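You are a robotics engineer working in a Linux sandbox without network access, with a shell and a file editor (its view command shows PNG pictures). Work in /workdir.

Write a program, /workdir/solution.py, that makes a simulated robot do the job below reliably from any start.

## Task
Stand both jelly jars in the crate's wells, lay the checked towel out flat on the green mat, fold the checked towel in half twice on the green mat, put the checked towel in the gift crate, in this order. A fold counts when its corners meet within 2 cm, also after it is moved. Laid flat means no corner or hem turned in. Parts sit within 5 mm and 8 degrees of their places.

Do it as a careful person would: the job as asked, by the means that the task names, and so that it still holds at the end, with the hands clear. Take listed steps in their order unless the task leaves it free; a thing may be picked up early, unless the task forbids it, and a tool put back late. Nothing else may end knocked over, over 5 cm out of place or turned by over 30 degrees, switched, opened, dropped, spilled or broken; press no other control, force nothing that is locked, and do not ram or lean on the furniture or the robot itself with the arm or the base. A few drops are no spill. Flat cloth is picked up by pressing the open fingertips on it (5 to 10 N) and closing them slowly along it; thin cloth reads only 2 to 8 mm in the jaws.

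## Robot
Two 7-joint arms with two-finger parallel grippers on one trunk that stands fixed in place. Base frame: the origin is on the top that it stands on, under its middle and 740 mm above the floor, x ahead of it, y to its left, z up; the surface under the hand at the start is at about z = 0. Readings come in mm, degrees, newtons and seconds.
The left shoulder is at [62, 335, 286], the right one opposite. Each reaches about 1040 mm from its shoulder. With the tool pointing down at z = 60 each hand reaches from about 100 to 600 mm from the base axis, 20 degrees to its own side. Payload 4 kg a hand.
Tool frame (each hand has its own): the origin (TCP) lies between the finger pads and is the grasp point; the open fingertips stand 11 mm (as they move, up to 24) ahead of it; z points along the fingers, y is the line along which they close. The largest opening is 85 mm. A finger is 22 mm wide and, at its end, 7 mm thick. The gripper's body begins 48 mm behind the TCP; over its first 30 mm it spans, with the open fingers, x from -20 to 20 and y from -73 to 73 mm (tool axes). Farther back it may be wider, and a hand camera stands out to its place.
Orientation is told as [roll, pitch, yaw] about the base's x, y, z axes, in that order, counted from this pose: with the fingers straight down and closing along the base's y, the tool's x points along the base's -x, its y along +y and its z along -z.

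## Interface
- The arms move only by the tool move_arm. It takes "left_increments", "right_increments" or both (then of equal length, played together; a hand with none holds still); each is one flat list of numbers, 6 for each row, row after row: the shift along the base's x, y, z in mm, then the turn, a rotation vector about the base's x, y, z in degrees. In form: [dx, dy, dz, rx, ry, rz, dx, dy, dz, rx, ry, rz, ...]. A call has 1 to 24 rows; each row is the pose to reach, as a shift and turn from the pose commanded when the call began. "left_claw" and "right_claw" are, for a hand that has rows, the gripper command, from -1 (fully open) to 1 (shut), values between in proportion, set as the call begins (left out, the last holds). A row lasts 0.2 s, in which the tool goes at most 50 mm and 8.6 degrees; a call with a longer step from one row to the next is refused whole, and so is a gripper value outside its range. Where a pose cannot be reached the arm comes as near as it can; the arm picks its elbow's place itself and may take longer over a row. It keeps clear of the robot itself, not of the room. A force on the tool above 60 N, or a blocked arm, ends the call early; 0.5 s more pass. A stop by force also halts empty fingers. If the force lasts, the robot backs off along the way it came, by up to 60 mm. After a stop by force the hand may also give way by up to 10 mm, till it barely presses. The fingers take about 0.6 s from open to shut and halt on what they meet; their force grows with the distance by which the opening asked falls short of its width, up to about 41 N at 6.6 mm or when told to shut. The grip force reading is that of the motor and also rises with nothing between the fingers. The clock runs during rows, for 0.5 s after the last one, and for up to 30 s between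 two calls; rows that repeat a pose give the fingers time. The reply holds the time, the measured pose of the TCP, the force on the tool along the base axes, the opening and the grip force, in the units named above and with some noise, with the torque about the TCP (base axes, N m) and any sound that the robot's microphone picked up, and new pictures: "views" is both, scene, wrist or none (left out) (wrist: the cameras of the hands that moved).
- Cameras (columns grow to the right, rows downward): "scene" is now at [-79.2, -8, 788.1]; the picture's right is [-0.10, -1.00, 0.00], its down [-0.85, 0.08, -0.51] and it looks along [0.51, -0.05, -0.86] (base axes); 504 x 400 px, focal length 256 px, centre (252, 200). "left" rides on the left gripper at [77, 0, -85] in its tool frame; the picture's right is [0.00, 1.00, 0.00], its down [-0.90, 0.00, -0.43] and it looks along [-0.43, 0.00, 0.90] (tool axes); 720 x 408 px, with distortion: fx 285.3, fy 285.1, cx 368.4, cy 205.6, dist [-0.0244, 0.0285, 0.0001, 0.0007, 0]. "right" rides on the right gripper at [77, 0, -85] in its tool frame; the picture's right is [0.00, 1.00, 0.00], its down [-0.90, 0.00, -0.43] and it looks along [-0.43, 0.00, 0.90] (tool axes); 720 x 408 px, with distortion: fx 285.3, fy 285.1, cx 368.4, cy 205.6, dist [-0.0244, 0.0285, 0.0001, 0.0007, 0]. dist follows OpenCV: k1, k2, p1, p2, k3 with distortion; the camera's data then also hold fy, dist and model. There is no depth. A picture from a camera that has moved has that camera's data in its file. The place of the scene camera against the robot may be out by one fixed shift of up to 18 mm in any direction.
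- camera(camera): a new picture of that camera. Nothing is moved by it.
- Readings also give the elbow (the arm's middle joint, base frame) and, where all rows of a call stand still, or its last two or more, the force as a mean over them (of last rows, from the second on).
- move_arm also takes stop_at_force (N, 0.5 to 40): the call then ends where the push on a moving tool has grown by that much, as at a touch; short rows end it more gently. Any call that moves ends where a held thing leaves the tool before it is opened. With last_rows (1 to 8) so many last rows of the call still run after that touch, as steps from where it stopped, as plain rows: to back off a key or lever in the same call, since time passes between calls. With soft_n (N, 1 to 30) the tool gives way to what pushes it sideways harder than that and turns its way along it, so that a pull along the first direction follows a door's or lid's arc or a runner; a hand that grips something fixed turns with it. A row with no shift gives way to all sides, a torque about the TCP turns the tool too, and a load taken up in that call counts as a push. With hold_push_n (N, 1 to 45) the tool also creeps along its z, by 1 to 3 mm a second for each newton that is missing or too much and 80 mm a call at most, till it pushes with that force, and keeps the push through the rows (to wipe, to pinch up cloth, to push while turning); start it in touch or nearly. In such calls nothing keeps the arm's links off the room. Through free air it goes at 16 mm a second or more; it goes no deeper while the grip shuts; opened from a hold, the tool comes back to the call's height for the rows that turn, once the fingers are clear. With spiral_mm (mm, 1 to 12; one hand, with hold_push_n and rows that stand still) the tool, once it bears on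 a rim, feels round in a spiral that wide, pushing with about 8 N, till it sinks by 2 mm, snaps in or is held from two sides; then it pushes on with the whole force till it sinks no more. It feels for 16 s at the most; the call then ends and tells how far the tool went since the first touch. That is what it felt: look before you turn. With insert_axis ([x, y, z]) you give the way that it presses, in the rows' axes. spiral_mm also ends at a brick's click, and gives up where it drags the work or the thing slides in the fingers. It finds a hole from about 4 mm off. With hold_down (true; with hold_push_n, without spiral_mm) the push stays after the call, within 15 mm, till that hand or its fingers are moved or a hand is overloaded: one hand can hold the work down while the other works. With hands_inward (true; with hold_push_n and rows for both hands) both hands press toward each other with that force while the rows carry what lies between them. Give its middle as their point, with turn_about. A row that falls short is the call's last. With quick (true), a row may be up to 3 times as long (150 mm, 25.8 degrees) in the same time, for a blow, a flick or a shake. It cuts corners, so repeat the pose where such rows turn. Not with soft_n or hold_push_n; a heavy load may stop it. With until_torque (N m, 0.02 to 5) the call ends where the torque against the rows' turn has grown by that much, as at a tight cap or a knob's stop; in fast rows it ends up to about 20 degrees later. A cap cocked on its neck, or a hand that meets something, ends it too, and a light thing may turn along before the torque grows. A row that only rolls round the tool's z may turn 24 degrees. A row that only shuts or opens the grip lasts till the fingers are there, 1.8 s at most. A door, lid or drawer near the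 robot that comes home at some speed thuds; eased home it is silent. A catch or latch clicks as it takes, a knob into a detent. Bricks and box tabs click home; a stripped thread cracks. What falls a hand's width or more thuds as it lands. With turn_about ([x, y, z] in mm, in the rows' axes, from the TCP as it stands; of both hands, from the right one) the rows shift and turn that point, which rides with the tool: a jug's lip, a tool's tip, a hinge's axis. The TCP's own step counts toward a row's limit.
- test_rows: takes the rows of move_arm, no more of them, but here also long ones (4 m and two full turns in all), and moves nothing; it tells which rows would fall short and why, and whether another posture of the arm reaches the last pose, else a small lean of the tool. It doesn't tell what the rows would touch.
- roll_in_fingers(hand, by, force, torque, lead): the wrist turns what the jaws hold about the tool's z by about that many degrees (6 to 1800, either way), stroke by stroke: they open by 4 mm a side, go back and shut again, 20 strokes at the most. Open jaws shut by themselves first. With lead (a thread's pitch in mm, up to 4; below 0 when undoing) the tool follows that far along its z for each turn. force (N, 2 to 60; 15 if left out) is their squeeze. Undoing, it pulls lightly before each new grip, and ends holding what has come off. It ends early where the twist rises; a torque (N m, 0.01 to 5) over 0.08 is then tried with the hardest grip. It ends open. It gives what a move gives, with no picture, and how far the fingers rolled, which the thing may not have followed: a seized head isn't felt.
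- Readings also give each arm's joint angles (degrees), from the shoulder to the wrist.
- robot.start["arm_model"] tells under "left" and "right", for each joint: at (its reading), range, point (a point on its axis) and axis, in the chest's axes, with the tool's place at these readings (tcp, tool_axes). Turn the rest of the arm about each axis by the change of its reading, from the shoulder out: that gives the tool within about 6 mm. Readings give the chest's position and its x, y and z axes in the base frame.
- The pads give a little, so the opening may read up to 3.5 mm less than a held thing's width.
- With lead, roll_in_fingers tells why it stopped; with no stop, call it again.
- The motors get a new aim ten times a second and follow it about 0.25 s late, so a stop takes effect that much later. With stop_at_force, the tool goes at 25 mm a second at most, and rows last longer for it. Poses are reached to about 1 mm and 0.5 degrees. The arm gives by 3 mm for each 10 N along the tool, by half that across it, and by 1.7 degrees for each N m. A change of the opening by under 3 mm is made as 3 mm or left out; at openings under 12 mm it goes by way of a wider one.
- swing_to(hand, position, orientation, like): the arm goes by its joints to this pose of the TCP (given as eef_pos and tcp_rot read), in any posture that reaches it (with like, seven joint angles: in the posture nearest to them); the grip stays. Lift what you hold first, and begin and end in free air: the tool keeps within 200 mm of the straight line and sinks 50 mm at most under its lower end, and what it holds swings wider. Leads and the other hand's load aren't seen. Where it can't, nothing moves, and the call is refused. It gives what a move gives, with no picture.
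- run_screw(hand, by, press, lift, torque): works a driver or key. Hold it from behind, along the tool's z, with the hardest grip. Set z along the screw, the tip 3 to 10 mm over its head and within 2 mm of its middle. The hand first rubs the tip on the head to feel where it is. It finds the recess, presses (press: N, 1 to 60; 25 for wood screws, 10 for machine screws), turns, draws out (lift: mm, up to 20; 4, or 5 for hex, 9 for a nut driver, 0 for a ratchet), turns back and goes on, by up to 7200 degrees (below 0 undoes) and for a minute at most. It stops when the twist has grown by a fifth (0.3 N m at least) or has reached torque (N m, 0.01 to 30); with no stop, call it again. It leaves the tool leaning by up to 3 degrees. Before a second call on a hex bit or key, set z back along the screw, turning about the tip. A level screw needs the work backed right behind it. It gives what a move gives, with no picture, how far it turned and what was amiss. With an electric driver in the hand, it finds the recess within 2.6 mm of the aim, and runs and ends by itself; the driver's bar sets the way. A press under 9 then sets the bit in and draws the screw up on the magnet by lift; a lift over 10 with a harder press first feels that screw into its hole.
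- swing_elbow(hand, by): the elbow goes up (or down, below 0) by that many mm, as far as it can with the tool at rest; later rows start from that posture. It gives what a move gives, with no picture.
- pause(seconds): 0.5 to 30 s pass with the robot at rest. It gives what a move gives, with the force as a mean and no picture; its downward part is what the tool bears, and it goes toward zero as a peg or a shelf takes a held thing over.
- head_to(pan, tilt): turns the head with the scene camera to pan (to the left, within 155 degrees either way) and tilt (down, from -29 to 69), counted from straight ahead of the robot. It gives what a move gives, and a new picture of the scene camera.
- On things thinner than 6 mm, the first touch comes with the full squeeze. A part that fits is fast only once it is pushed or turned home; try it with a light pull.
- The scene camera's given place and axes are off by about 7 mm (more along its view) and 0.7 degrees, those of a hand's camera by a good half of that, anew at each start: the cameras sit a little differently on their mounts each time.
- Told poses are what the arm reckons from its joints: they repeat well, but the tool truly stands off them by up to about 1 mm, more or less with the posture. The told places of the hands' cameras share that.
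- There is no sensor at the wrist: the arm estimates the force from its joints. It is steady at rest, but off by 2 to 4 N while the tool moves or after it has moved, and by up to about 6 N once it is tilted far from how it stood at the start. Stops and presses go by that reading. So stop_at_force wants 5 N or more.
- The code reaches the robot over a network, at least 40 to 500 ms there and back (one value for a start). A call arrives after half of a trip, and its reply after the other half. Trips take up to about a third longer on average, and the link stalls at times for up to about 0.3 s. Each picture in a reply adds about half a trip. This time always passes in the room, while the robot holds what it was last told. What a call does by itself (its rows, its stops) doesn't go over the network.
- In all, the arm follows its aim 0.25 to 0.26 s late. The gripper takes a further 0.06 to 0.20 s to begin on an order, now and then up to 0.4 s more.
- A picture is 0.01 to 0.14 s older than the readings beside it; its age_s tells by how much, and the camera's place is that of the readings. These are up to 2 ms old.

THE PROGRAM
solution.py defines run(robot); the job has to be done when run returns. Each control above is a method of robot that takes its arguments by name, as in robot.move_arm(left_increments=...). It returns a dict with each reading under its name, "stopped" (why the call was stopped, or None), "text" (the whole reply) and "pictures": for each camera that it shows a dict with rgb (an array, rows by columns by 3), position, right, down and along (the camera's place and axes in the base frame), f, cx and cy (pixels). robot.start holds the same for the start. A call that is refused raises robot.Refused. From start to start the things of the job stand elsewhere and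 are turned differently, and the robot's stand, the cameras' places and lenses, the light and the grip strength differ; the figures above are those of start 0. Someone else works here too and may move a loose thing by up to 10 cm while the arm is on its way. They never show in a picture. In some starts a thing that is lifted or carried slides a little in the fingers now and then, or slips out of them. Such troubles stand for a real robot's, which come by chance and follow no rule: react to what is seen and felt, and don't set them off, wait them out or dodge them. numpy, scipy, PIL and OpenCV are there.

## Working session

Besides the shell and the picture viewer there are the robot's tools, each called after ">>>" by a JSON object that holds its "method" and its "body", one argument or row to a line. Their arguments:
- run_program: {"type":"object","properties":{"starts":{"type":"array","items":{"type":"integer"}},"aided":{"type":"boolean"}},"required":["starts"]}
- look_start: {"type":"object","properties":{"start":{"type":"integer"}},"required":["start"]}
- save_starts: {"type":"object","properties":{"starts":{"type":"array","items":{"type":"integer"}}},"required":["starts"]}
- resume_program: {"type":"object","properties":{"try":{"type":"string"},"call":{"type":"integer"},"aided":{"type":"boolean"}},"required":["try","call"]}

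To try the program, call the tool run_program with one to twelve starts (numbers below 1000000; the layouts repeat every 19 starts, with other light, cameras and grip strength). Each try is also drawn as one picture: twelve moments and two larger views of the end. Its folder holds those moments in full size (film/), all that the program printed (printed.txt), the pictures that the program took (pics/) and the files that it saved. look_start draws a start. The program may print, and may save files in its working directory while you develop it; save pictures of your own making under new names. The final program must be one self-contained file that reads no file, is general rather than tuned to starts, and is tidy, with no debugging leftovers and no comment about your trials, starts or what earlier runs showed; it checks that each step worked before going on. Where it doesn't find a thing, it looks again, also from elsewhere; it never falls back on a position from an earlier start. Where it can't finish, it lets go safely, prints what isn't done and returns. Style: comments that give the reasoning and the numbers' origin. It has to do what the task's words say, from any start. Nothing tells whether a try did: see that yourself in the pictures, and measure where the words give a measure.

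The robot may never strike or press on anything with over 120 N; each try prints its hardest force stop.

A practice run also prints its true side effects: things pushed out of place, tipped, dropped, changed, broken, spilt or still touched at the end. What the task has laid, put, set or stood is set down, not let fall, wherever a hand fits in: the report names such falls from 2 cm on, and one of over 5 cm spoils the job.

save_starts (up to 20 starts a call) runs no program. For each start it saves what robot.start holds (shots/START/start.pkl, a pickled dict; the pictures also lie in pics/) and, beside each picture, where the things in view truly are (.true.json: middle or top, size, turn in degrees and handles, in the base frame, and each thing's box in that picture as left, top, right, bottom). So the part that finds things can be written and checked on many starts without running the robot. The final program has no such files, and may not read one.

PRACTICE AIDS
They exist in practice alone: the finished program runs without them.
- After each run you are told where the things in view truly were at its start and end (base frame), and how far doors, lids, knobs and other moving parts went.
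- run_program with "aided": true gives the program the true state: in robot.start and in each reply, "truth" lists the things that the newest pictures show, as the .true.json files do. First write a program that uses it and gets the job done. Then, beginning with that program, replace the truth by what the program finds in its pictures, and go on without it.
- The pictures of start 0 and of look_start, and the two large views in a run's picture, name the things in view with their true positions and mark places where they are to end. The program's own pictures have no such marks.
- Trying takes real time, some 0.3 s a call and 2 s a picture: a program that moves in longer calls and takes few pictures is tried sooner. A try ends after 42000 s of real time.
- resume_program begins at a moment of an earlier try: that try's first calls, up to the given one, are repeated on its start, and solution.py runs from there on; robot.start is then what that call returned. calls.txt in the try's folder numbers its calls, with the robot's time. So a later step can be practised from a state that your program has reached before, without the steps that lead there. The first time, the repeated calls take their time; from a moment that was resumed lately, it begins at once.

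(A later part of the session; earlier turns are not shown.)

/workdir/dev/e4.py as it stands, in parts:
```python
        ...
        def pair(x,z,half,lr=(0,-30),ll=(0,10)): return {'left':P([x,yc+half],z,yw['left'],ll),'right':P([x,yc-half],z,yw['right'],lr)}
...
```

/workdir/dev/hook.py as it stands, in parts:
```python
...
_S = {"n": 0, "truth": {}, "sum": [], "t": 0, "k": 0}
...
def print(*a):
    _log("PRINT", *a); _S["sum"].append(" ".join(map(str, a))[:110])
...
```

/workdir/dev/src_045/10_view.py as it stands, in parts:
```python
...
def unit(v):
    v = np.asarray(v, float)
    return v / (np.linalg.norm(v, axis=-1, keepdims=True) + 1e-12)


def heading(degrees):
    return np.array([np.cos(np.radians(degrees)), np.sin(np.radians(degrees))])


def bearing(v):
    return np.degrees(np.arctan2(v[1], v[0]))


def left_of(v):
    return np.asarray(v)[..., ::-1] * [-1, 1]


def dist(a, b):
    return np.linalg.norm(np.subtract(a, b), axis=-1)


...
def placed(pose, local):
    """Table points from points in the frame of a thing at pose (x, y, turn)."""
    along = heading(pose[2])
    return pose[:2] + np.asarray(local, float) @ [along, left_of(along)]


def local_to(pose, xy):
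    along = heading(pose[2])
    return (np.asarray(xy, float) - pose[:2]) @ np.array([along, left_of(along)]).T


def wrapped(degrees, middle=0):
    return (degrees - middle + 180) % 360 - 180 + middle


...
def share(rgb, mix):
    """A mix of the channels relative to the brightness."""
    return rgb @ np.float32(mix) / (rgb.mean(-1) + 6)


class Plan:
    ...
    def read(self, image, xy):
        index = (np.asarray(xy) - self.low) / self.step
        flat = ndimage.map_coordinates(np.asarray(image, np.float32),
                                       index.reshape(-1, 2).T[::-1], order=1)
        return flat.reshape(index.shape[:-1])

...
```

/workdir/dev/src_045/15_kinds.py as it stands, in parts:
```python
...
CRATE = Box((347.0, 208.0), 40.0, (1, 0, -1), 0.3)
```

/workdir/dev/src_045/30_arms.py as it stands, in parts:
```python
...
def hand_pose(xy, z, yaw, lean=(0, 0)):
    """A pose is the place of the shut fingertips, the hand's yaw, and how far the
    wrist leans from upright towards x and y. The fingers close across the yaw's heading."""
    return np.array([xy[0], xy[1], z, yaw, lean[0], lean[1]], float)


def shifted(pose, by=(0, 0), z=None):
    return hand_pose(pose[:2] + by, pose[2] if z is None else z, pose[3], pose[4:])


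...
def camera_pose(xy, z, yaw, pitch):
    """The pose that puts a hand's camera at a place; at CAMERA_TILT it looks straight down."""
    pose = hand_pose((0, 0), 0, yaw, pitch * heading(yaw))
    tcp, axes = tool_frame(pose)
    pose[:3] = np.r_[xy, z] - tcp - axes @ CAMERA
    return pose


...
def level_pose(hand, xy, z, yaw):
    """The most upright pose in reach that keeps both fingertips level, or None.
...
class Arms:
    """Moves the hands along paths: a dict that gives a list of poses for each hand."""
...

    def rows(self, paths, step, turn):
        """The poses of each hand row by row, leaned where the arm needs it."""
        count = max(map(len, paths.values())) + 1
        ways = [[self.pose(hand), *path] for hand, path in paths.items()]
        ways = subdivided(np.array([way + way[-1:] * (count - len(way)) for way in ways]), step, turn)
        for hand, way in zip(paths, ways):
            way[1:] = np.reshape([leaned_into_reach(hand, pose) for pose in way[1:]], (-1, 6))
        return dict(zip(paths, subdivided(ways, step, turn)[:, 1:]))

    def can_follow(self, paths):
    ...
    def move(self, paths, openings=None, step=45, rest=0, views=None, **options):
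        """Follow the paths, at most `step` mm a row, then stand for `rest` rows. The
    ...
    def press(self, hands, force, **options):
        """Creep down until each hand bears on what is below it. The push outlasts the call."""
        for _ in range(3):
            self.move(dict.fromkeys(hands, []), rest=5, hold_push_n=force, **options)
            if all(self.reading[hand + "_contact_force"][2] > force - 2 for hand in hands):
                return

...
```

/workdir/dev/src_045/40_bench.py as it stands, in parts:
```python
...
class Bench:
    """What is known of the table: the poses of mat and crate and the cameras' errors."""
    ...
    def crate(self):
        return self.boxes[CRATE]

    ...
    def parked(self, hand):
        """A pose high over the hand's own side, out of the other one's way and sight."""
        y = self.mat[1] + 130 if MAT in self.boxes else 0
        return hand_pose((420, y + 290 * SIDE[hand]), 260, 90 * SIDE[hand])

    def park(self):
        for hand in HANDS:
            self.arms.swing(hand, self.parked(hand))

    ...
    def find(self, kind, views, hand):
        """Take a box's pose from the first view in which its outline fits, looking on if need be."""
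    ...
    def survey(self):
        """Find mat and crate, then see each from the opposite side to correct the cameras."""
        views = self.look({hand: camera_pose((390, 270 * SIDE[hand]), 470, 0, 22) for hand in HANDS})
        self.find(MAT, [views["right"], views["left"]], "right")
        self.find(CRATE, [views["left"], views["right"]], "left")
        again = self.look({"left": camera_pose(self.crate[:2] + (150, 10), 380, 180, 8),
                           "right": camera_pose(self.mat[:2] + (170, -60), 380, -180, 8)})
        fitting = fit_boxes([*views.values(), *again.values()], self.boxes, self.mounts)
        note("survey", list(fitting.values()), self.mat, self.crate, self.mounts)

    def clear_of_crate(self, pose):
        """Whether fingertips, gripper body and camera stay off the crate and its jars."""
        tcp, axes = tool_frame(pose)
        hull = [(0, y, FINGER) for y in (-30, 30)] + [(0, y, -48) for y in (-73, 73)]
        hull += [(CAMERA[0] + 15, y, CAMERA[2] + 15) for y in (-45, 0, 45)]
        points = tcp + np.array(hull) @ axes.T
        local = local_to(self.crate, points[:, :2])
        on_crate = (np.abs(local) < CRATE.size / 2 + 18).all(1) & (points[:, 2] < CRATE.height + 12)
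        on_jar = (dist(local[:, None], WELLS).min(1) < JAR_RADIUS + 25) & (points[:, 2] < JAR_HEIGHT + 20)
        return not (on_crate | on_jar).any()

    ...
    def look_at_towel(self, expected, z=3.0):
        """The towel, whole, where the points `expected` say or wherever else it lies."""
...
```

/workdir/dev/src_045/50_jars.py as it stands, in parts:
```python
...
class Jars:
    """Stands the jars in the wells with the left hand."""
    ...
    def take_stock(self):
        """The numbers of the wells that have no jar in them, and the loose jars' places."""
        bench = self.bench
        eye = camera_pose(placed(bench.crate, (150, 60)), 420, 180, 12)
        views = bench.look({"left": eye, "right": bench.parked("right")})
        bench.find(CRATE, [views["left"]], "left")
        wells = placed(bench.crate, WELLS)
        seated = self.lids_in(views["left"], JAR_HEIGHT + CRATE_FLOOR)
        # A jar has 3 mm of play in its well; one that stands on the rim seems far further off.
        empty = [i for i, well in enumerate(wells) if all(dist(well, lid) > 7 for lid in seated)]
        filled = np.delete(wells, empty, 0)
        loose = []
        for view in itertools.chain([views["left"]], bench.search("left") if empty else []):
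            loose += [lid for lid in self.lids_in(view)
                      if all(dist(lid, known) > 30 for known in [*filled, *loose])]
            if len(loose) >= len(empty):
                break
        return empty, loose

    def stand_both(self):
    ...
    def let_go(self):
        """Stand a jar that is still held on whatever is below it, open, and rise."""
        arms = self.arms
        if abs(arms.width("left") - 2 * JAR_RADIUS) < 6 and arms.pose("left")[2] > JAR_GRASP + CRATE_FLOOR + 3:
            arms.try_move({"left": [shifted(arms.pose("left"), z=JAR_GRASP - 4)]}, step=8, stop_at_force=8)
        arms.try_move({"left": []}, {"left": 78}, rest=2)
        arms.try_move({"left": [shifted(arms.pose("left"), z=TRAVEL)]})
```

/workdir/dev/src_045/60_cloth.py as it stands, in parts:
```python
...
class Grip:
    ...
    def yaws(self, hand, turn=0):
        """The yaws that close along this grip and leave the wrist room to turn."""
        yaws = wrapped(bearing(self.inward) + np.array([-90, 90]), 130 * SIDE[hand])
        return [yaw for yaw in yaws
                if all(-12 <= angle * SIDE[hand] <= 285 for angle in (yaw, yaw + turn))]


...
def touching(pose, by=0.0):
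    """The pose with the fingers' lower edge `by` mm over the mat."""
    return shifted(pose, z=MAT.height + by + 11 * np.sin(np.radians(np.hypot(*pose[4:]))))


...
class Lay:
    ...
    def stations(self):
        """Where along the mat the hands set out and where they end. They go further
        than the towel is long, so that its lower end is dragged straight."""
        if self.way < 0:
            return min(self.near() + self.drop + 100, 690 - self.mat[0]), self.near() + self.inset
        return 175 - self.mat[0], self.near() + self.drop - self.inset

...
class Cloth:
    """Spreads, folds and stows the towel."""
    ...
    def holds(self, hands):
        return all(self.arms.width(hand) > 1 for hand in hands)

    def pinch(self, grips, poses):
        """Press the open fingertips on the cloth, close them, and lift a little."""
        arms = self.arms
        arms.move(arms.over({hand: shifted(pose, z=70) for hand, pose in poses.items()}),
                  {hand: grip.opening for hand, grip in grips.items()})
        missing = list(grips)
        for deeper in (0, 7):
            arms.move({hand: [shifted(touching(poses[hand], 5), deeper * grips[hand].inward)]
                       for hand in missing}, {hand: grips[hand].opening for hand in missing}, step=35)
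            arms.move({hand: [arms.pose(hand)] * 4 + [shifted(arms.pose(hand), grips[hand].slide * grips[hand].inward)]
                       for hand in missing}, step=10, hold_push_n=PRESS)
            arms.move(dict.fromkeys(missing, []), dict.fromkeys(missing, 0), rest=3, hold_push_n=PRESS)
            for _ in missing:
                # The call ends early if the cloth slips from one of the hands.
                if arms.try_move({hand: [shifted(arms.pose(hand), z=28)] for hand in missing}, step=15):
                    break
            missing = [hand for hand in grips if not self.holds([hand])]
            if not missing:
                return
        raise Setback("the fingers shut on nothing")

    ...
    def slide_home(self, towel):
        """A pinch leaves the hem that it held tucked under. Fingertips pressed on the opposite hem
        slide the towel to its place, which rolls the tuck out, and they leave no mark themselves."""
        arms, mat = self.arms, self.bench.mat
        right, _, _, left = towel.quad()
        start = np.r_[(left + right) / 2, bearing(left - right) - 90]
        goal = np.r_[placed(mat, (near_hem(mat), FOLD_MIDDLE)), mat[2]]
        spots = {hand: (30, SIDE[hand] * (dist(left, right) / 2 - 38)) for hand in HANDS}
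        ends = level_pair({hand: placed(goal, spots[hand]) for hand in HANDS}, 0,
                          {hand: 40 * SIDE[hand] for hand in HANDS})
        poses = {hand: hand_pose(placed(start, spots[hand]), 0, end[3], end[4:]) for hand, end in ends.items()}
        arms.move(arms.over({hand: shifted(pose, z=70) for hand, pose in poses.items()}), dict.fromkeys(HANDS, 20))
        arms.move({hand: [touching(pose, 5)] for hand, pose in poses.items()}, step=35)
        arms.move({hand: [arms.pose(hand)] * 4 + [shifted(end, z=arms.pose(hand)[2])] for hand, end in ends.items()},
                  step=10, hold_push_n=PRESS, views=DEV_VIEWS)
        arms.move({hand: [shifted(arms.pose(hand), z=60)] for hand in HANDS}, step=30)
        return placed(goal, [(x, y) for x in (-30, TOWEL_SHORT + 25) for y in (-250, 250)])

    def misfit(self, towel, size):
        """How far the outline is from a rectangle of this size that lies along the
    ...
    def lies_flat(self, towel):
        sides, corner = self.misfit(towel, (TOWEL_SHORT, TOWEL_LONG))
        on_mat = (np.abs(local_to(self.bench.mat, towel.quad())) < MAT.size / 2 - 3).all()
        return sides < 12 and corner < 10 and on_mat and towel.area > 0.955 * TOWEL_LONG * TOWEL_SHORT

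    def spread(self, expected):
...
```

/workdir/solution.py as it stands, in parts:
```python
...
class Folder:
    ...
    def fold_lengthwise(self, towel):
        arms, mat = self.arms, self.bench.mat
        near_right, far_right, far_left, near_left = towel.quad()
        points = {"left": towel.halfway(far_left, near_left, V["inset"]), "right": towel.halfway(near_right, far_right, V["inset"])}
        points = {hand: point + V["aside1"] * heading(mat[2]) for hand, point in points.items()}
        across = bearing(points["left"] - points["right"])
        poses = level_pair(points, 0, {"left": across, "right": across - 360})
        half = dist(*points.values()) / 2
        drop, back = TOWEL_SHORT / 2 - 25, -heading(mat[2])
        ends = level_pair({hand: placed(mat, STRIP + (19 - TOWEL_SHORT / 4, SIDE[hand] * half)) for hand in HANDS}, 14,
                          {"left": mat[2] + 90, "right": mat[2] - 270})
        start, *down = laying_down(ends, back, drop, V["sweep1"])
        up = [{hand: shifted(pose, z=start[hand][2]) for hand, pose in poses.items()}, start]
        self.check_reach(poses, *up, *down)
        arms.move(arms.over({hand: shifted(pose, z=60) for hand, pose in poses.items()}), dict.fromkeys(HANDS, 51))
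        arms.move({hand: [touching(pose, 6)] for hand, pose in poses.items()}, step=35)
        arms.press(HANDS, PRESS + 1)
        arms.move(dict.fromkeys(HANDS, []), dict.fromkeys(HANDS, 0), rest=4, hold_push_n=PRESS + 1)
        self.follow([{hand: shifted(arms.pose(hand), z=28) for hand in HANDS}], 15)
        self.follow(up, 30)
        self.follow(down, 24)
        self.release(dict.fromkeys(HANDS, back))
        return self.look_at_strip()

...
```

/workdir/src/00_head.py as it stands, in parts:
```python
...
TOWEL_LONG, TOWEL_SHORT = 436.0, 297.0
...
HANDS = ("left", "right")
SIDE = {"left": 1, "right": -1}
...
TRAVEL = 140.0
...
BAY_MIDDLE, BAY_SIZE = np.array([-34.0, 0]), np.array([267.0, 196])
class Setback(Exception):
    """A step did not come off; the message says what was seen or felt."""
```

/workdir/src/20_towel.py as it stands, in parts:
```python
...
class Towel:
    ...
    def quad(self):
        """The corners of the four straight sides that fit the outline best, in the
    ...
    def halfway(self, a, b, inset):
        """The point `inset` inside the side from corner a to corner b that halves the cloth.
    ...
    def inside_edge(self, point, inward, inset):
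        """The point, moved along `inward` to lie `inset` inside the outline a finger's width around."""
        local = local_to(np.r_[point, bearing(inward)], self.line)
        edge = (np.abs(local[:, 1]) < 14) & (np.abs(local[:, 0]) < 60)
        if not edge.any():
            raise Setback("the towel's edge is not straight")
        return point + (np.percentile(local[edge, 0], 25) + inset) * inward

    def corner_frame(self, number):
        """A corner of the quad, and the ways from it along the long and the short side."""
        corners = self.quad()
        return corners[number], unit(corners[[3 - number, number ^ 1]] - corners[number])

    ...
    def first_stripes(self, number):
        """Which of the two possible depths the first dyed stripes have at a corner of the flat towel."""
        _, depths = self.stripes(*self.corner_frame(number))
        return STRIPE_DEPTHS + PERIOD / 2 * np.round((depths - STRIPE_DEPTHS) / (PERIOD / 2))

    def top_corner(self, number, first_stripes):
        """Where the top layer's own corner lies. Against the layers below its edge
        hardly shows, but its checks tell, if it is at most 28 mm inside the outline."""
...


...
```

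```bash
cd /workdir; rm -rf dev/src_065; cp -r src dev/src_065; cat > src/65_fold.py <<'E'
# ---------------------------------------------------------------- folding and stowing

def carried(poses, middle, turn, z):
    """The hands' poses, moved to a new middle and turned as one rigid pair."""
    start, pivot = middle_of(poses), np.r_[0, 0, turn]
    return {hand: hand_pose(middle + placed(pivot, pose[:2] - start), z, pose[3] + turn, placed(pivot, pose[4:]))
            for hand, pose in poses.items()}


def middle_of(poses):
    return np.mean([pose[:2] for pose in poses.values()], 0)


def joined(*stations):
    """Paths through stations, each of which gives a pose or a path for each hand."""
    return {hand: [pose for station in stations for pose in np.reshape(station[hand], (-1, 6))]
            for hand in stations[0]}


def level_pair(points, z, yaws):
    poses = {hand: level_pose(hand, point, z, yaws[hand]) for hand, point in points.items()}
    if any(pose is None for pose in poses.values()):
        raise Setback("the towel is out of reach")
    return poses


def laying_down(ends, way, drop):
    """Stations that lay cloth, hanging by `drop`, down along `way`. As it lands the hands go
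    on almost level by 50 mm, which turns the ends of both layers back and leaves no tuck."""
    legs = ((drop + 50, drop + 8), (drop + 27, drop - 22), (drop - 15, drop - 47), (22, 20), (0, 0))
    return [{hand: shifted(pose, -back * way, pose[2] + up) for hand, pose in ends.items()} for back, up in legs]


class EdgeGrip:
    """The fingers astride an edge of the folded towel. A pinch from above takes the top
    layer alone; a finger that comes along the mat from outside pushes up all layers."""

    def __init__(self, held, inward, opening, thickness):
        self.held, self.inward, self.opening, self.thickness = held, inward, opening, thickness

    def pose(self, closed, z=0):
        """The pose with the fingers closed by this share. The inner finger stays where it is,
        on the cloth, and the hand tilts to keep the outer one lower by the cloth's thickness."""
        width = self.opening * (1 - closed)
        tilt = min(np.degrees(self.thickness / (width + 7)), 8)
        return hand_pose(self.held[:2] - width / 2 * self.inward, z, self.held[3], self.held[4:] - tilt * self.inward)


class Folder:
    """Folds the flat towel to a strip, then to a square, and lays that in the crate."""

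    def __init__(self, cloth, towel):
        self.cloth, self.bench, self.arms = cloth, cloth.bench, cloth.arms
        self.towel = towel
        # The near right corner ends on top of the square.
        self.first_stripes = towel.first_stripes(0)

    def check_reach(self, poses, *stations):
        if not self.arms.can_follow(joined(self.arms.over(poses), *stations)):
            raise Setback("the arms cannot follow the fold")

    def follow(self, stations, step):
        self.arms.move(joined(*stations), step=step, views=DEV_VIEWS)
        if not self.cloth.holds(stations[0]):
            raise Setback("the towel slipped from the fingers")

    def release(self, way):
        """Open, with room on the side to which the held cloth falls back, and rise."""
        arms = self.arms
        arms.move({hand: [shifted(arms.pose(hand), 8 * way)] for hand in HANDS}, dict.fromkeys(HANDS, 36), rest=1)
        arms.move({hand: [shifted(arms.pose(hand), z=TRAVEL)] for hand in HANDS}, step=25, views=DEV_VIEWS)

    def look(self, middle, size, z):
        corners = middle + (np.array(size) / 2 + 28) * [(-1, -1), (-1, 1), (1, -1), (1, 1)]
        self.towel = self.bench.look_at_towel(placed(self.bench.mat, corners), z)
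        note("towel", self.towel)
        sides, corner = self.cloth.misfit(self.towel, size)
        if sides > V["sides"] or corner > V["corner"]:
            raise Setback("the fold is not even")

    def look_at_strip(self):
        self.look(STRIP, (TOWEL_SHORT / 2, TOWEL_LONG), 6.0)
        note("tops", self.towel.top_corner(1, self.first_stripes + (0, 18)), self.towel.top_corner(2, self.first_stripes + 18))

    def look_at_square(self):
        self.look(STRIP + (0, TOWEL_LONG / 4), (TOWEL_SHORT / 2, TOWEL_LONG / 2), 10.0)
        note("tops", self.towel.top_corner(2, self.first_stripes))

    def fold_lengthwise(self):
        """Lifted by the middles of its short hems, the towel hangs with its halves
        face to face, and it is laid down so with the crease towards the robot."""
        arms, mat, towel = self.arms, self.bench.mat, self.towel
        near_right, far_right, far_left, near_left = towel.quad()
        points = {"left": towel.halfway(far_left, near_left, 25), "right": towel.halfway(near_right, far_right, 25)}
        points = {hand: point + V["aside1"] * heading(mat[2]) for hand, point in points.items()}
        across = bearing(points["left"] - points["right"])
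        poses = level_pair(points, 0, {"left": across, "right": across - 360})
        half = dist(*points.values()) / 2
        drop, back = TOWEL_SHORT / 2 - 25, -heading(mat[2])
        ends = level_pair({hand: placed(mat, STRIP + (19 - TOWEL_SHORT / 4, SIDE[hand] * half)) for hand in HANDS}, 14,
                          {"left": mat[2] + 90, "right": mat[2] - 270})
        start, *down = laying_down(ends, back, drop)
        up = [{hand: shifted(pose, z=start[hand][2]) for hand, pose in poses.items()}, start]
        self.check_reach(poses, *up, *down)
        arms.move(arms.over({hand: shifted(pose, z=60) for hand, pose in poses.items()}), dict.fromkeys(HANDS, 51))
        arms.move({hand: [touching(pose, 6)] for hand, pose in poses.items()}, step=35)
        arms.press(HANDS, PRESS + 1)
        arms.move(dict.fromkeys(HANDS, []), dict.fromkeys(HANDS, 0), rest=4, hold_push_n=PRESS + 1)
        self.follow([{hand: shifted(arms.pose(hand), z=28) for hand in HANDS}], 15)
        self.follow(up, 30)
        self.follow(down, 24)
        self.release(back)
        self.look_at_strip()

    def straddle(self, grips, give=0):
        """Close the fingers round an edge and lift it a little, outward by `give`."""
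        arms = self.arms
        arms.move(arms.over({hand: grip.pose(0, 70) for hand, grip in grips.items()}),
                  {hand: grip.opening for hand, grip in grips.items()})
        arms.move({hand: [touching(grip.pose(0), 6)] for hand, grip in grips.items()}, step=35)
        arms.press(grips, EDGE_PRESS)
        for closed in (0.22, 0.45, 0.7, 1):
            arms.move({hand: [grip.pose(closed, arms.pose(hand)[2])] for hand, grip in grips.items()},
                      {hand: grip.opening * (1 - closed) for hand, grip in grips.items()},
                      rest=1 + 2 * (closed == 1), hold_push_n=EDGE_PRESS, views=DEV_VIEWS if closed == 1 else None)
        self.follow([{hand: shifted(arms.pose(hand), -give * grip.inward, 27) for hand, grip in grips.items()}], 15)

    def lay_flap(self, pose, way):
        """Set the held end down. The flap that was in the fingers stays standing, so the
        outer finger opens away from it and the shut fingers then stroke it over in an arc."""
        arms = self.arms
        arms.move({"right": [hand_pose(pose[:2], 18, pose[3], 10 * way)]}, step=20)
        now = arms.pose("right")
        arms.move({"right": [shifted(now, 8 * way), shifted(now, 30 * way, now[2] + 3)]}, {"right": 76}, step=12, rest=2)
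        arms.move({"right": [shifted(now, 30 * way, 60)]}, step=25)
        arc = [hand_pose(pose[:2] + (END_BITE - back) * way, z, pose[3], -20 * way)
               for back, z in ((72, 60), (72, 40), (66, 17), (38, 17), (24, 23), (10, 20), (8, 11), (8, 50))]
        arms.move({"right": arc[:2]}, {"right": 0}, views=DEV_VIEWS)
        arms.move({"right": arc[2:7]}, step=9, rest=2)
        arms.move({"right": arc[7:]}, step=20, views=DEV_VIEWS)

    def fold_across(self):
        """The right hand takes both layers at the middle of the strip's right end and turns
        that half over like a page. A grip nearer the corners would leave them kinked."""
        arms = self.arms
        for thickness in (2.4, 3.1, 2.0):
            strip = self.towel
            _, far_right, far_left, _ = strip.quad()
            along = unit(far_left - far_right)
            back = left_of(along)
            start, end = (strip.inside_edge(strip.inside_edge(corner + 25 * inward, back, 68), inward, END_BITE)
                          for corner, inward in ((far_right, along), (far_left, -along)))
            end += V["end by"] * along - V["end out"] * back
            note("start", start, "end", end)
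            held = level_pair({"right": start}, 0, {"right": bearing(along) - 270})["right"]
            grip = EdgeGrip(held, along, END_BITE + 8, thickness)
            middle, half = (start + end) / 2, (end - start) / 2
            path = [{"right": hand_pose(middle + part * half + by * back, 18 + up * np.linalg.norm(half), held[3],
                                        0.2 * by * back + 10 * max(part, 0) * along)} for part, up, by in PAGE_TURN]
            self.check_reach({"right": grip.pose(0)}, *path)
            arms.move(arms.over({"left": hand_pose(self.bench.crate[:2] + (130, 340), 300, 90)}))
            self.straddle({"right": grip})
            if arms.width("right") > 3.3:
                self.follow(path[:3], 25)
                self.follow(path[3:], 22)
                self.lay_flap(shifted(held, end - start), along)
                return self.square_up()
            print("Only the top layer came up.")
            self.lay_flap(held, -along)
            self.look_at_strip()
        raise Setback("the fingers do not get under the strip's end")

    def square_up(self):
        """The top layer goes the long way round the fold and lands short. A fingertip
        slides it out to the corner of the others, which stay where they are."""
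        arms = self.arms
        for tries_left in (2, 1, 0):
            self.look_at_square()
            corner, ways = self.towel.corner_frame(2)
            top = self.towel.top_corner(2, self.first_stripes)
            short = np.maximum(ways @ (top - corner), 0)
            if np.linalg.norm(short) < 6 or not tries_left:
                break
            pose = level_pair({"right": top + (28, 45) @ ways}, 14, {"right": bearing(ways[1]) % 360 - 360})["right"]
            arms.move(arms.over({"right": shifted(pose, z=40)}), {"right": 0})
            arms.move({"right": [pose]}, step=15)
            arms.press(["right"], 5)
            arms.move({"right": [shifted(arms.pose("right"), -(short + 4 * unit(short)) @ ways)]}, step=4, rest=2)
            arms.move({"right": [shifted(arms.pose("right"), z=60)]}, step=20)

    def stow(self):
        """Both hands take the square by its long crease and draw it over the crate's wall.
        Its hems trail flat all the way, since layers that hang would fan out."""
        bench, square = self.bench, self.towel
        bench.look_at_crate()
        bench.park()
        right, _, _, left = square.quad()
        along = unit(right - left)
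        inward = left_of(along)
        poses = level_pair({"left": square.inside_edge(left + 25 * along, inward, CREASE_BITE),
                            "right": square.inside_edge(right - 25 * along, inward, CREASE_BITE)}, 0,
                           {"left": bearing(along) + 360, "right": bearing(along)})
        grips = {hand: EdgeGrip(pose, inward, CREASE_BITE + 5, V["thick"]) for hand, pose in poses.items()}
        turn = wrapped(bench.crate[2] - 90 - bearing(inward))
        tail = TOWEL_SHORT / 2 - CREASE_BITE
        # The hem is drawn straight on, like a trailer's axle, round a pivot in line with it.
        hem = middle_of(poses) + tail * inward
        pivot = hem + (local_to(bench.crate, hem)[0] - BAY_MIDDLE[0]) * left_of(inward)
        wall, over = -BAY_SIZE[1] / 2, CRATE.height + 32
        curve = []
        for part in np.linspace(0.125, 1, 8):
            z = 30 + (over - 30) * part
            hands = hem - (tail - 0.45 * (z - 15)) * inward
            curve.append(carried(poses, placed(np.r_[pivot, part * turn], hands - pivot), part * turn, z))
        curve = [pair for pair in curve if local_to(bench.crate, middle_of(pair))[1] < wall + 10]
        end = TOWEL_SHORT / 4 - CREASE_BITE + 8
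        inside = [carried(poses, placed(bench.crate, BAY_MIDDLE + (0, y)), turn, z)
                  for y, z in ((wall + 30, over), (wall + 70, 45), (end - 15, 28), (end, 22))]
        self.check_reach({hand: grip.pose(0) for hand, grip in grips.items()}, *curve, *inside)
        self.straddle(grips, 8)
        self.follow(curve, 20)
        self.follow(inside, 18)
        self.release(left_of(heading(bench.crate[2])))
        bench.look({"left": camera_pose(bench.crate[:2] + (60, 20), 340, 180, 15), "right": bench.parked("right")})


STRIP = np.array([95.0, 15])
END_BITE, CREASE_BITE, EDGE_PRESS = 52.0, 48.0, 10
PAGE_TURN = ((-0.93, 0.24, 3.5), (-0.58, 0.63, 11), (0, 0.76, 17.5), (0.45, 0.66, 19), (0.72, 0.48, 15.5),
             (0.92, 0.22, 7.5), (0.97, 0.09, 2.5))

E
cat > src/70_run.py <<'E'
PRESS, TAUT = 7, 7
FOLD_MIDDLE = 8.0
V = {"grip": (18, 35, 90, 50, None), "lays": 12, "aside1": 3, "end by": -7, "end out": 8, "thick": 2.6, "sides": 30, "corner": 30, "rounds": 1}
DEV_VIEWS = DEV_SCENE = None


def note(*words):
    pass


def run(robot):
    arms = Arms(robot)
    bench = Bench(arms)
    cloth = Cloth(bench)
    try:
        bench.survey()
        Jars(bench).stand_both()
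        expected = placed(bench.mat, [(x, y) for x in (110, 460) for y in (-250, 130)])
        for _ in range(V["rounds"]):
            folder = Folder(cloth, cloth.spread(expected))
            try:
                folder.fold_lengthwise()
                folder.fold_across()
                return folder.stow()
            except Setback as setback:
                print("Beginning the towel again:", setback)
                expected = cloth.let_go() or folder.towel.line
        raise Setback("the towel is not folded in the crate")
    except Setback as setback:
        print("Not done:", setback)
        cloth.let_go()
E
python3 - <<'E'
s=open('src/40_bench.py').read()
s=s.replace('''    def clear_of_crate(self, pose):''','''    def look_at_crate(self):
        """A view of the crate, which is found anew in it, as it may have been moved."""
        eye = camera_pose(placed(self.crate, (150, 60)), 420, 180, 12)
        view = self.look({"left": eye, "right": self.parked("right")})["left"]
        self.find(CRATE, [view], "left")
        return view

    def clear_of_crate(self, pose):''')
open('src/40_bench.py','w').write(s)
s=open('src/50_jars.py').read()
s=s.replace('''        eye = camera_pose(placed(bench.crate, (150, 60)), 420, 180, 12)
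        views = bench.look({"left": eye, "right": bench.parked("right")})
        bench.find(CRATE, [views["left"]], "left")
''','''        first = bench.look_at_crate()
''').replace('views["left"]','first')
open('src/50_jars.py','w').write(s)
s=open('src/60_cloth.py').read()
s=s.replace('''            arms.move({hand: [arms.pose(hand)] * 4 + [shifted(arms.pose(hand), grips[hand].slide * grips[hand].inward)]
                       for hand in missing}, step=10, hold_push_n=PRESS)
''','''            arms.press(missing, PRESS)
            arms.move({hand: [shifted(arms.pose(hand), grips[hand].slide * grips[hand].inward)]
                       for hand in missing}, step=10, hold_push_n=PRESS)
''')
s=s.replace('''        arms.move({hand: [arms.pose(hand)] * 4 + [shifted(end, z=arms.pose(hand)[2])] for hand, end in ends.items()},
                  step=10, hold_push_n=PRESS, views=DEV_VIEWS)
''','''        arms.press(HANDS, PRESS + 1)
        arms.move({hand: [shifted(end, z=arms.pose(hand)[2])] for hand, end in ends.items()}, step=10, views=DEV_VIEWS)
''')
s=s.replace('''        return sides < 12 and corner < 10 and on_mat and towel.area > 0.955 * TOWEL_LONG * TOWEL_SHORT
''','''        if sides > 12 or corner > 16 or not on_mat or towel.area < 0.955 * TOWEL_LONG * TOWEL_SHORT:
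            return False
        # A ripple takes the checks along with the corner; a turned-in corner falls short of them.
        gaps = [dist(towel.line, towel.top_corner(k, towel.first_stripes(k))).min() for k in range(4)]
        note("gaps", np.array(gaps))
        return max(gaps) < 11.5
''')
open('src/60_cloth.py','w').write(s)
E
cat > dev/b3.py <<'E'
def setup(k):
    global DEV_VIEWS, DEV_SCENE
    DEV_VIEWS, DEV_SCENE = "wrist", None
    _S["sum"].append(f"k{k}")
_stow = Folder.stow
def stow(self):
    _stow(self); c = np.array(_S["truth"]["checked towel"]["own_corners"], float); _S["sum"].append(f"END {dist(c[:, None], c).max():.0f}")
Folder.stow = stow
E
cat dev/mock2.py; grep -n "slide_home" runs/037_start1/log.txt | cut -c1-260
```

```text
import sys; sys.path.insert(0,'/workdir/dev'); from mock import *
import cv2
def rot(a): a=np.radians(a); return np.array([[np.cos(a),-np.sin(a)],[np.sin(a),np.cos(a)]])
class Mock2(Mock):
    def __init__(s,k,script):
        super().__init__(k); T=s.start['truth']
        s.M=np.array([t for t in T if 'mat' in t['name']][0]['top'][:2]); s.C=s.M+[18,405]
        s.J=[np.array([*t['centre'][:2],82.]) for t in T if 'jar' in t['name']]; s.held=None
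        s.heap=np.array([t for t in T if 'towel' in t['name']][0]['corners'])[:,:2]; s.script=script; s.stage=0; s.cloth=False
        s.hook=Mock2.after
    def towel(s,P):
        if s.stage==0:
            m=np.array([cv2.pointPolygonTest(s.heap.astype(np.float32),(0,0),False)]); img=np.zeros((400,400),np.uint8)
            cv2.fillPoly(img,[((s.heap+[0,800])/3).astype(np.int32)],1); i=np.clip(((P+[0,800])/3).astype(int),0,399)
            return img[i[...,1],i[...,0]]>0,P@rot(33)
        c,a,size=s.script[min(s.stage,len(s.script))-1]; L=(P-s.M-c)@rot(a)+np.array(size)/2
        return ((L>0)&(L<size)).all(-1),np.minimum(L,size-L)
    def render(s,st,h):
        p=dict(s.start['pictures'][h])
        if h=='scene': return p
        R=Rot.from_euler('xyz',st[h+'_tcp_rot'],degrees=True).as_matrix()@R0
        p['position']=np.array(st[h+'_eef_pos'])+R@[77,0,-85]
        for k,v in(('right',[0,1,0]),('down',[-.9026,0,-.4305]),('along',[-.4305,0,.9026])): p[k]=R@v
        p['dist']=[0]*5; u,v=np.meshgrid(np.arange(720),np.arange(408))
        ray=((u-p['cx'])/p['f'])[...,None]*p['right']+((v-p['cy'])/p['fy'])[...,None]*p['down']+p['along']
        at=lambda z:p['position'][:2]+ray[...,:2]*((z-p['position'][2])/np.minimum(ray[...,2:],-.01))
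        im=np.zeros((408,720,3))+130
        im[(np.abs(at(2)-s.M)<[195,270]).all(-1)]=(100,135,85)
        im[(np.abs(at(40)-s.C)<[173.5,104]).all(-1)]=(220,160,95)
        m,L=s.towel(at(3)); d=((L-22.7)%36<18).sum(-1)
        im[m]=np.array([(245,230,200),(245,190,140),(240,140,50)])[d[m]]
        for j in s.J:
            r=np.linalg.norm(at(j[2])-j[:2],axis=-1); im[r<25.5]=(200,150,50); im[r<21]=(245,240,230)
        p['rgb']=cv2.GaussianBlur(im,(0,0),.7).astype(np.uint8); return p
    def after(s,st,k):
        for h in('left','right'):
            if h+'_increments' not in k: continue
            P=np.array(st[h+'_eef_pos'])
            if k.get(h+'_claw')==1:
                near=[j for j in s.J if np.linalg.norm(j[:2]-P[:2])<10]
                if near: s.held=near[0]; st[h+'_grip_width']=55.7
                else: s.cloth=True
            elif h+'_claw' in k:
                if s.held is not None: s.held[2]=87; s.held=None
                if s.cloth: s.cloth=False; s.stage+=1
            if h=='left' and s.held is not None: s.held[:]=P+[0,0,18]
        if 'hold_push_n' in k and len(k.get('left_increments',[]))>90: s.stage+=1
        if k.get('views') in('wrist','both'): st['pictures']={h:s.render(st,h) for h in('left','right') if h+'_increments' in k}
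    def camera(s,camera):
        st=dict(s.st); st['pictures']={camera:s.render(st,camera)}; return st
    def test_rows(s,**k):
        for h in('left','right'):
            if h+'_increments' not in k: continue
            rows=np.array(k[h+'_increments']).reshape(-1,6); assert len(rows)<=24
        return {'text':'every row is in reach'}
if __name__=='__main__':
    for k in map(int,sys.argv[1:]):
        m=load(); F=(297,436)
        r=Mock2(k,[((110,20),85,F),((160,0),3,F),((60,10),-3,F),((24,10),2,F),((98,10),1,(148,436)),((98,118),1,(148,218)),((-16,405),90,(148,218))])
        r.script[2]=((60,10),-3,F); del r.script[2]
        m.run(r); print(os.getcwd())
95:72 spread.slide_home t 226.0 {'left_claw': 0.53, 'right_claw': 0.53}  l:[325.8 -18.2  70.   40.    0.2  -0.1] F[-2.1, 2.2, -2.0] w19.7 q[ 20  44 -50  42  49] r:[ 326.2 -380.    69.9  -39.7   19.3  -15.7] F[-0.9, -0.4, 2.4] w19.7 q[-61  57 -69  37 113]
96:73 spread.slide_home t 227.5   l:[326.6 -18.6   7.4  40.    0.2  -0.1] F[-0.1, 0.7, 0.5] w19.7 q[ 23  50 -45  49  43] r:[ 325.2 -380.6   11.5  -40.1   18.9  -16.1] F[0.3, 0.9, -0.4] w19.7 q[-59  63 -63  45 110]
97:74 spread.slide_home t 232.0 {'hold_push_n': 7}  l:[191.7 -33.4   4.4  40.2  -0.5   0.3] F[4.6, -0.2, 5.5] w19.9 q[ 42  45 -41  52  20] r:[ 188.8 -394.3   10.8  -40.    18.9  -15.9] F[0.5, 0.8, 1.0] w19.7 q[-74  57 -62  51 109]
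99:75 spread.slide_home t 233.8   l:[189.1 -32.3  57.1  40.   -0.2   0.2] F[-0.2, -0.3, -0.4] w19.7 q[ 37  40 -48  43  27] r:[ 188.6 -393.7   60.1  -40.    18.8  -15.8] F[0.4, 1.6, -0.8] w19.7 q[-79  51 -71  41 114]
130:97 spread.slide_home t 291.1 {'left_claw': 0.53, 'right_claw': 0.53}  l:[335.5 -24.2  69.9  40.1  -0.2  -0.3] F[-0.9, -0.7, -0.4] w19.9 q[ 22  44 -47  40  51] r:[ 330.6 -386.3   69.5  -40.    19.1  -16.5] F[1.2, 1.0, 2.5] w19.9 q[-62  58 -69  38 113]
131:98 spread.slide_home t 293.2   l:[335.4 -24.    8.1  40.2   0.    0.3] F[0.9, 1.7, -0.7] w19.9 q[ 25  49 -41  46  47] r:[ 331.3 -385.6   11.4  -40.1   19.   -16. ] F[-0.8, -0.2, 3.7] w19.9 q[-59  63 -63  44 111]
132:99 spread.slide_home t 297.9 {'hold_push_n': 7}  l:[192.  -32.7   4.5  40.1  -0.3   0.1] F[3.1, 2.2, 7.3] w20.4 q[ 44  44 -37  48  24] r:[ 189.5 -394.8   12.8  -40.1   18.9  -15.9] F[2.2, 1.8, 5.1] w19.9 q[-74  57 -62  51 109]
134:100 spread.slide_home t 299.7   l:[189.2 -31.5  57.3  39.9  -0.1   0.1] F[0.3, -0.5, 0.1] w19.9 q[ 39  38 -45  40  30] r:[ 189.7 -394.3   59.8  -40.1   18.8  -15.8] F[-1.2, -0.4, 1.8] w19.9 q[-79  51 -70  41 114]
162:121 spread.slide_home t 360.6 {'left_claw': 0.53, 'right_claw': 0.53}  l:[329.6 -28.6  69.3  40.3   0.1   0.1] F[-0.2, 0.7, -1.7] w19.9 q[ 25  42 -42  36  54] r:[ 329.6 -390.9   70.1  -40.    19.3  -16.1] F[-0.7, 0.4, 4.3] w20.4 q[-62  57 -69  38 114]
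163:122 spread.slide_home t 361.9   l:[329.6 -29.2   7.2  40.   -0.   -0.1] F[-0.5, 0.7, -0.9] w19.9 q[ 29  48 -37  41  50] r:[ 329.7 -390.3   11.6  -39.8   19.2  -16.1] F[0.2, 2.2, 2.8] w20.4 q[-60  64 -64  45 112]
164:123 spread.slide_home t 366.7 {'hold_push_n': 7}  l:[192.4 -33.2   4.3  40.2  -0.5   0.3] F[2.8, 1.5, 8.3] w20.4 q[ 47  42 -32  43  28] r:[ 188.  -394.2   10.1  -40.3   18.9  -16.3] F[0.1, 0.9, 1.2] w20.4 q[-75  58 -62  52 108]
166:124 spread.slide_home t 368.4   l:[189.4 -31.3  55.9  40.   -0.1   0. ] F[0.3, -0.5, -0.9] w19.9 q[ 42  36 -40  36  34] r:[ 188.3 -393.8   59.9  -40.3   18.7  -16.1] F[0.3, -1.1, 1.8] w20.4 q[-80  52 -71  42 114]
```

```bash
cd /workdir; python3 - <<'E'
s=open('src/60_cloth.py').read()
s=s.replace('''        arms.press(HANDS, PRESS + 1)
        arms.move({hand: [shifted(end, z=arms.pose(hand)[2])] for hand, end in ends.items()}, step=10, views=DEV_VIEWS)
''','''        # What a hand reads before it touches is missing from its press. It gives 0.3 mm a newton.
        deeper = {hand: 0.5 + 0.3 * np.clip(arms.force(hand), 0, 5) for hand in HANDS}
        arms.press(HANDS, PRESS + 1)
        arms.move({hand: [shifted(end, z=arms.pose(hand)[2] - deeper[hand])] for hand, end in ends.items()},
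                  step=10, views=DEV_VIEWS)
''')
open('src/60_cloth.py','w').write(s)
s=open('src/30_arms.py').read()
s=s.replace('''    def rows(self, paths, step, turn):''','''    def force(self, hand):
        return self.reading[hand + "_contact_force"][2]

    def rows(self, paths, step, turn):''').replace('''all(self.reading[hand + "_contact_force"][2] > force - 2 for''','''all(self.force(hand) > force - 2 for''')
open('src/30_arms.py','w').write(s)
s=open('dev/mock2.py').read()
s=s.replace("        if 'hold_push_n' in k and len(k.get('left_increments',[]))>90: s.stage+=1\n","        if abs(k.get('left_claw',0)-.53)<.01 and 'hold_push_n' not in k: s.stage+=1\n")
s=s.replace("else: s.cloth=True","else: s.cloth='hold_push_n' in k; st[h+'_grip_width']=6.0")
open('dev/mock2.py','w').write(s)
E
dev/build.sh dev/b3.py; python3 dev/mock2.py 0 4 2>&1 | tail; grep -n "def load" -A8 dev/mock.py
```

```text
1728 solution.py
k0 | 0.17 | 0.99 | 0.99 | 0.99 | 0.48 | 0.23 | END 280 | sim 256s wall 18s
/tmp/tmptyqygozo
k4 | 0.17 | 0.99 | 0.99 | 0.99 | 0.48 | 0.23 | END 257 | sim 256s wall 18s
/tmp/tmpdlwo70fu
31:def load():
32-    os.chdir(tempfile.mkdtemp()); sp=importlib.util.spec_from_file_location('sol','/workdir/solution.py'); m=importlib.util.module_from_spec(sp); sp.loader.exec_module(m); return m
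```

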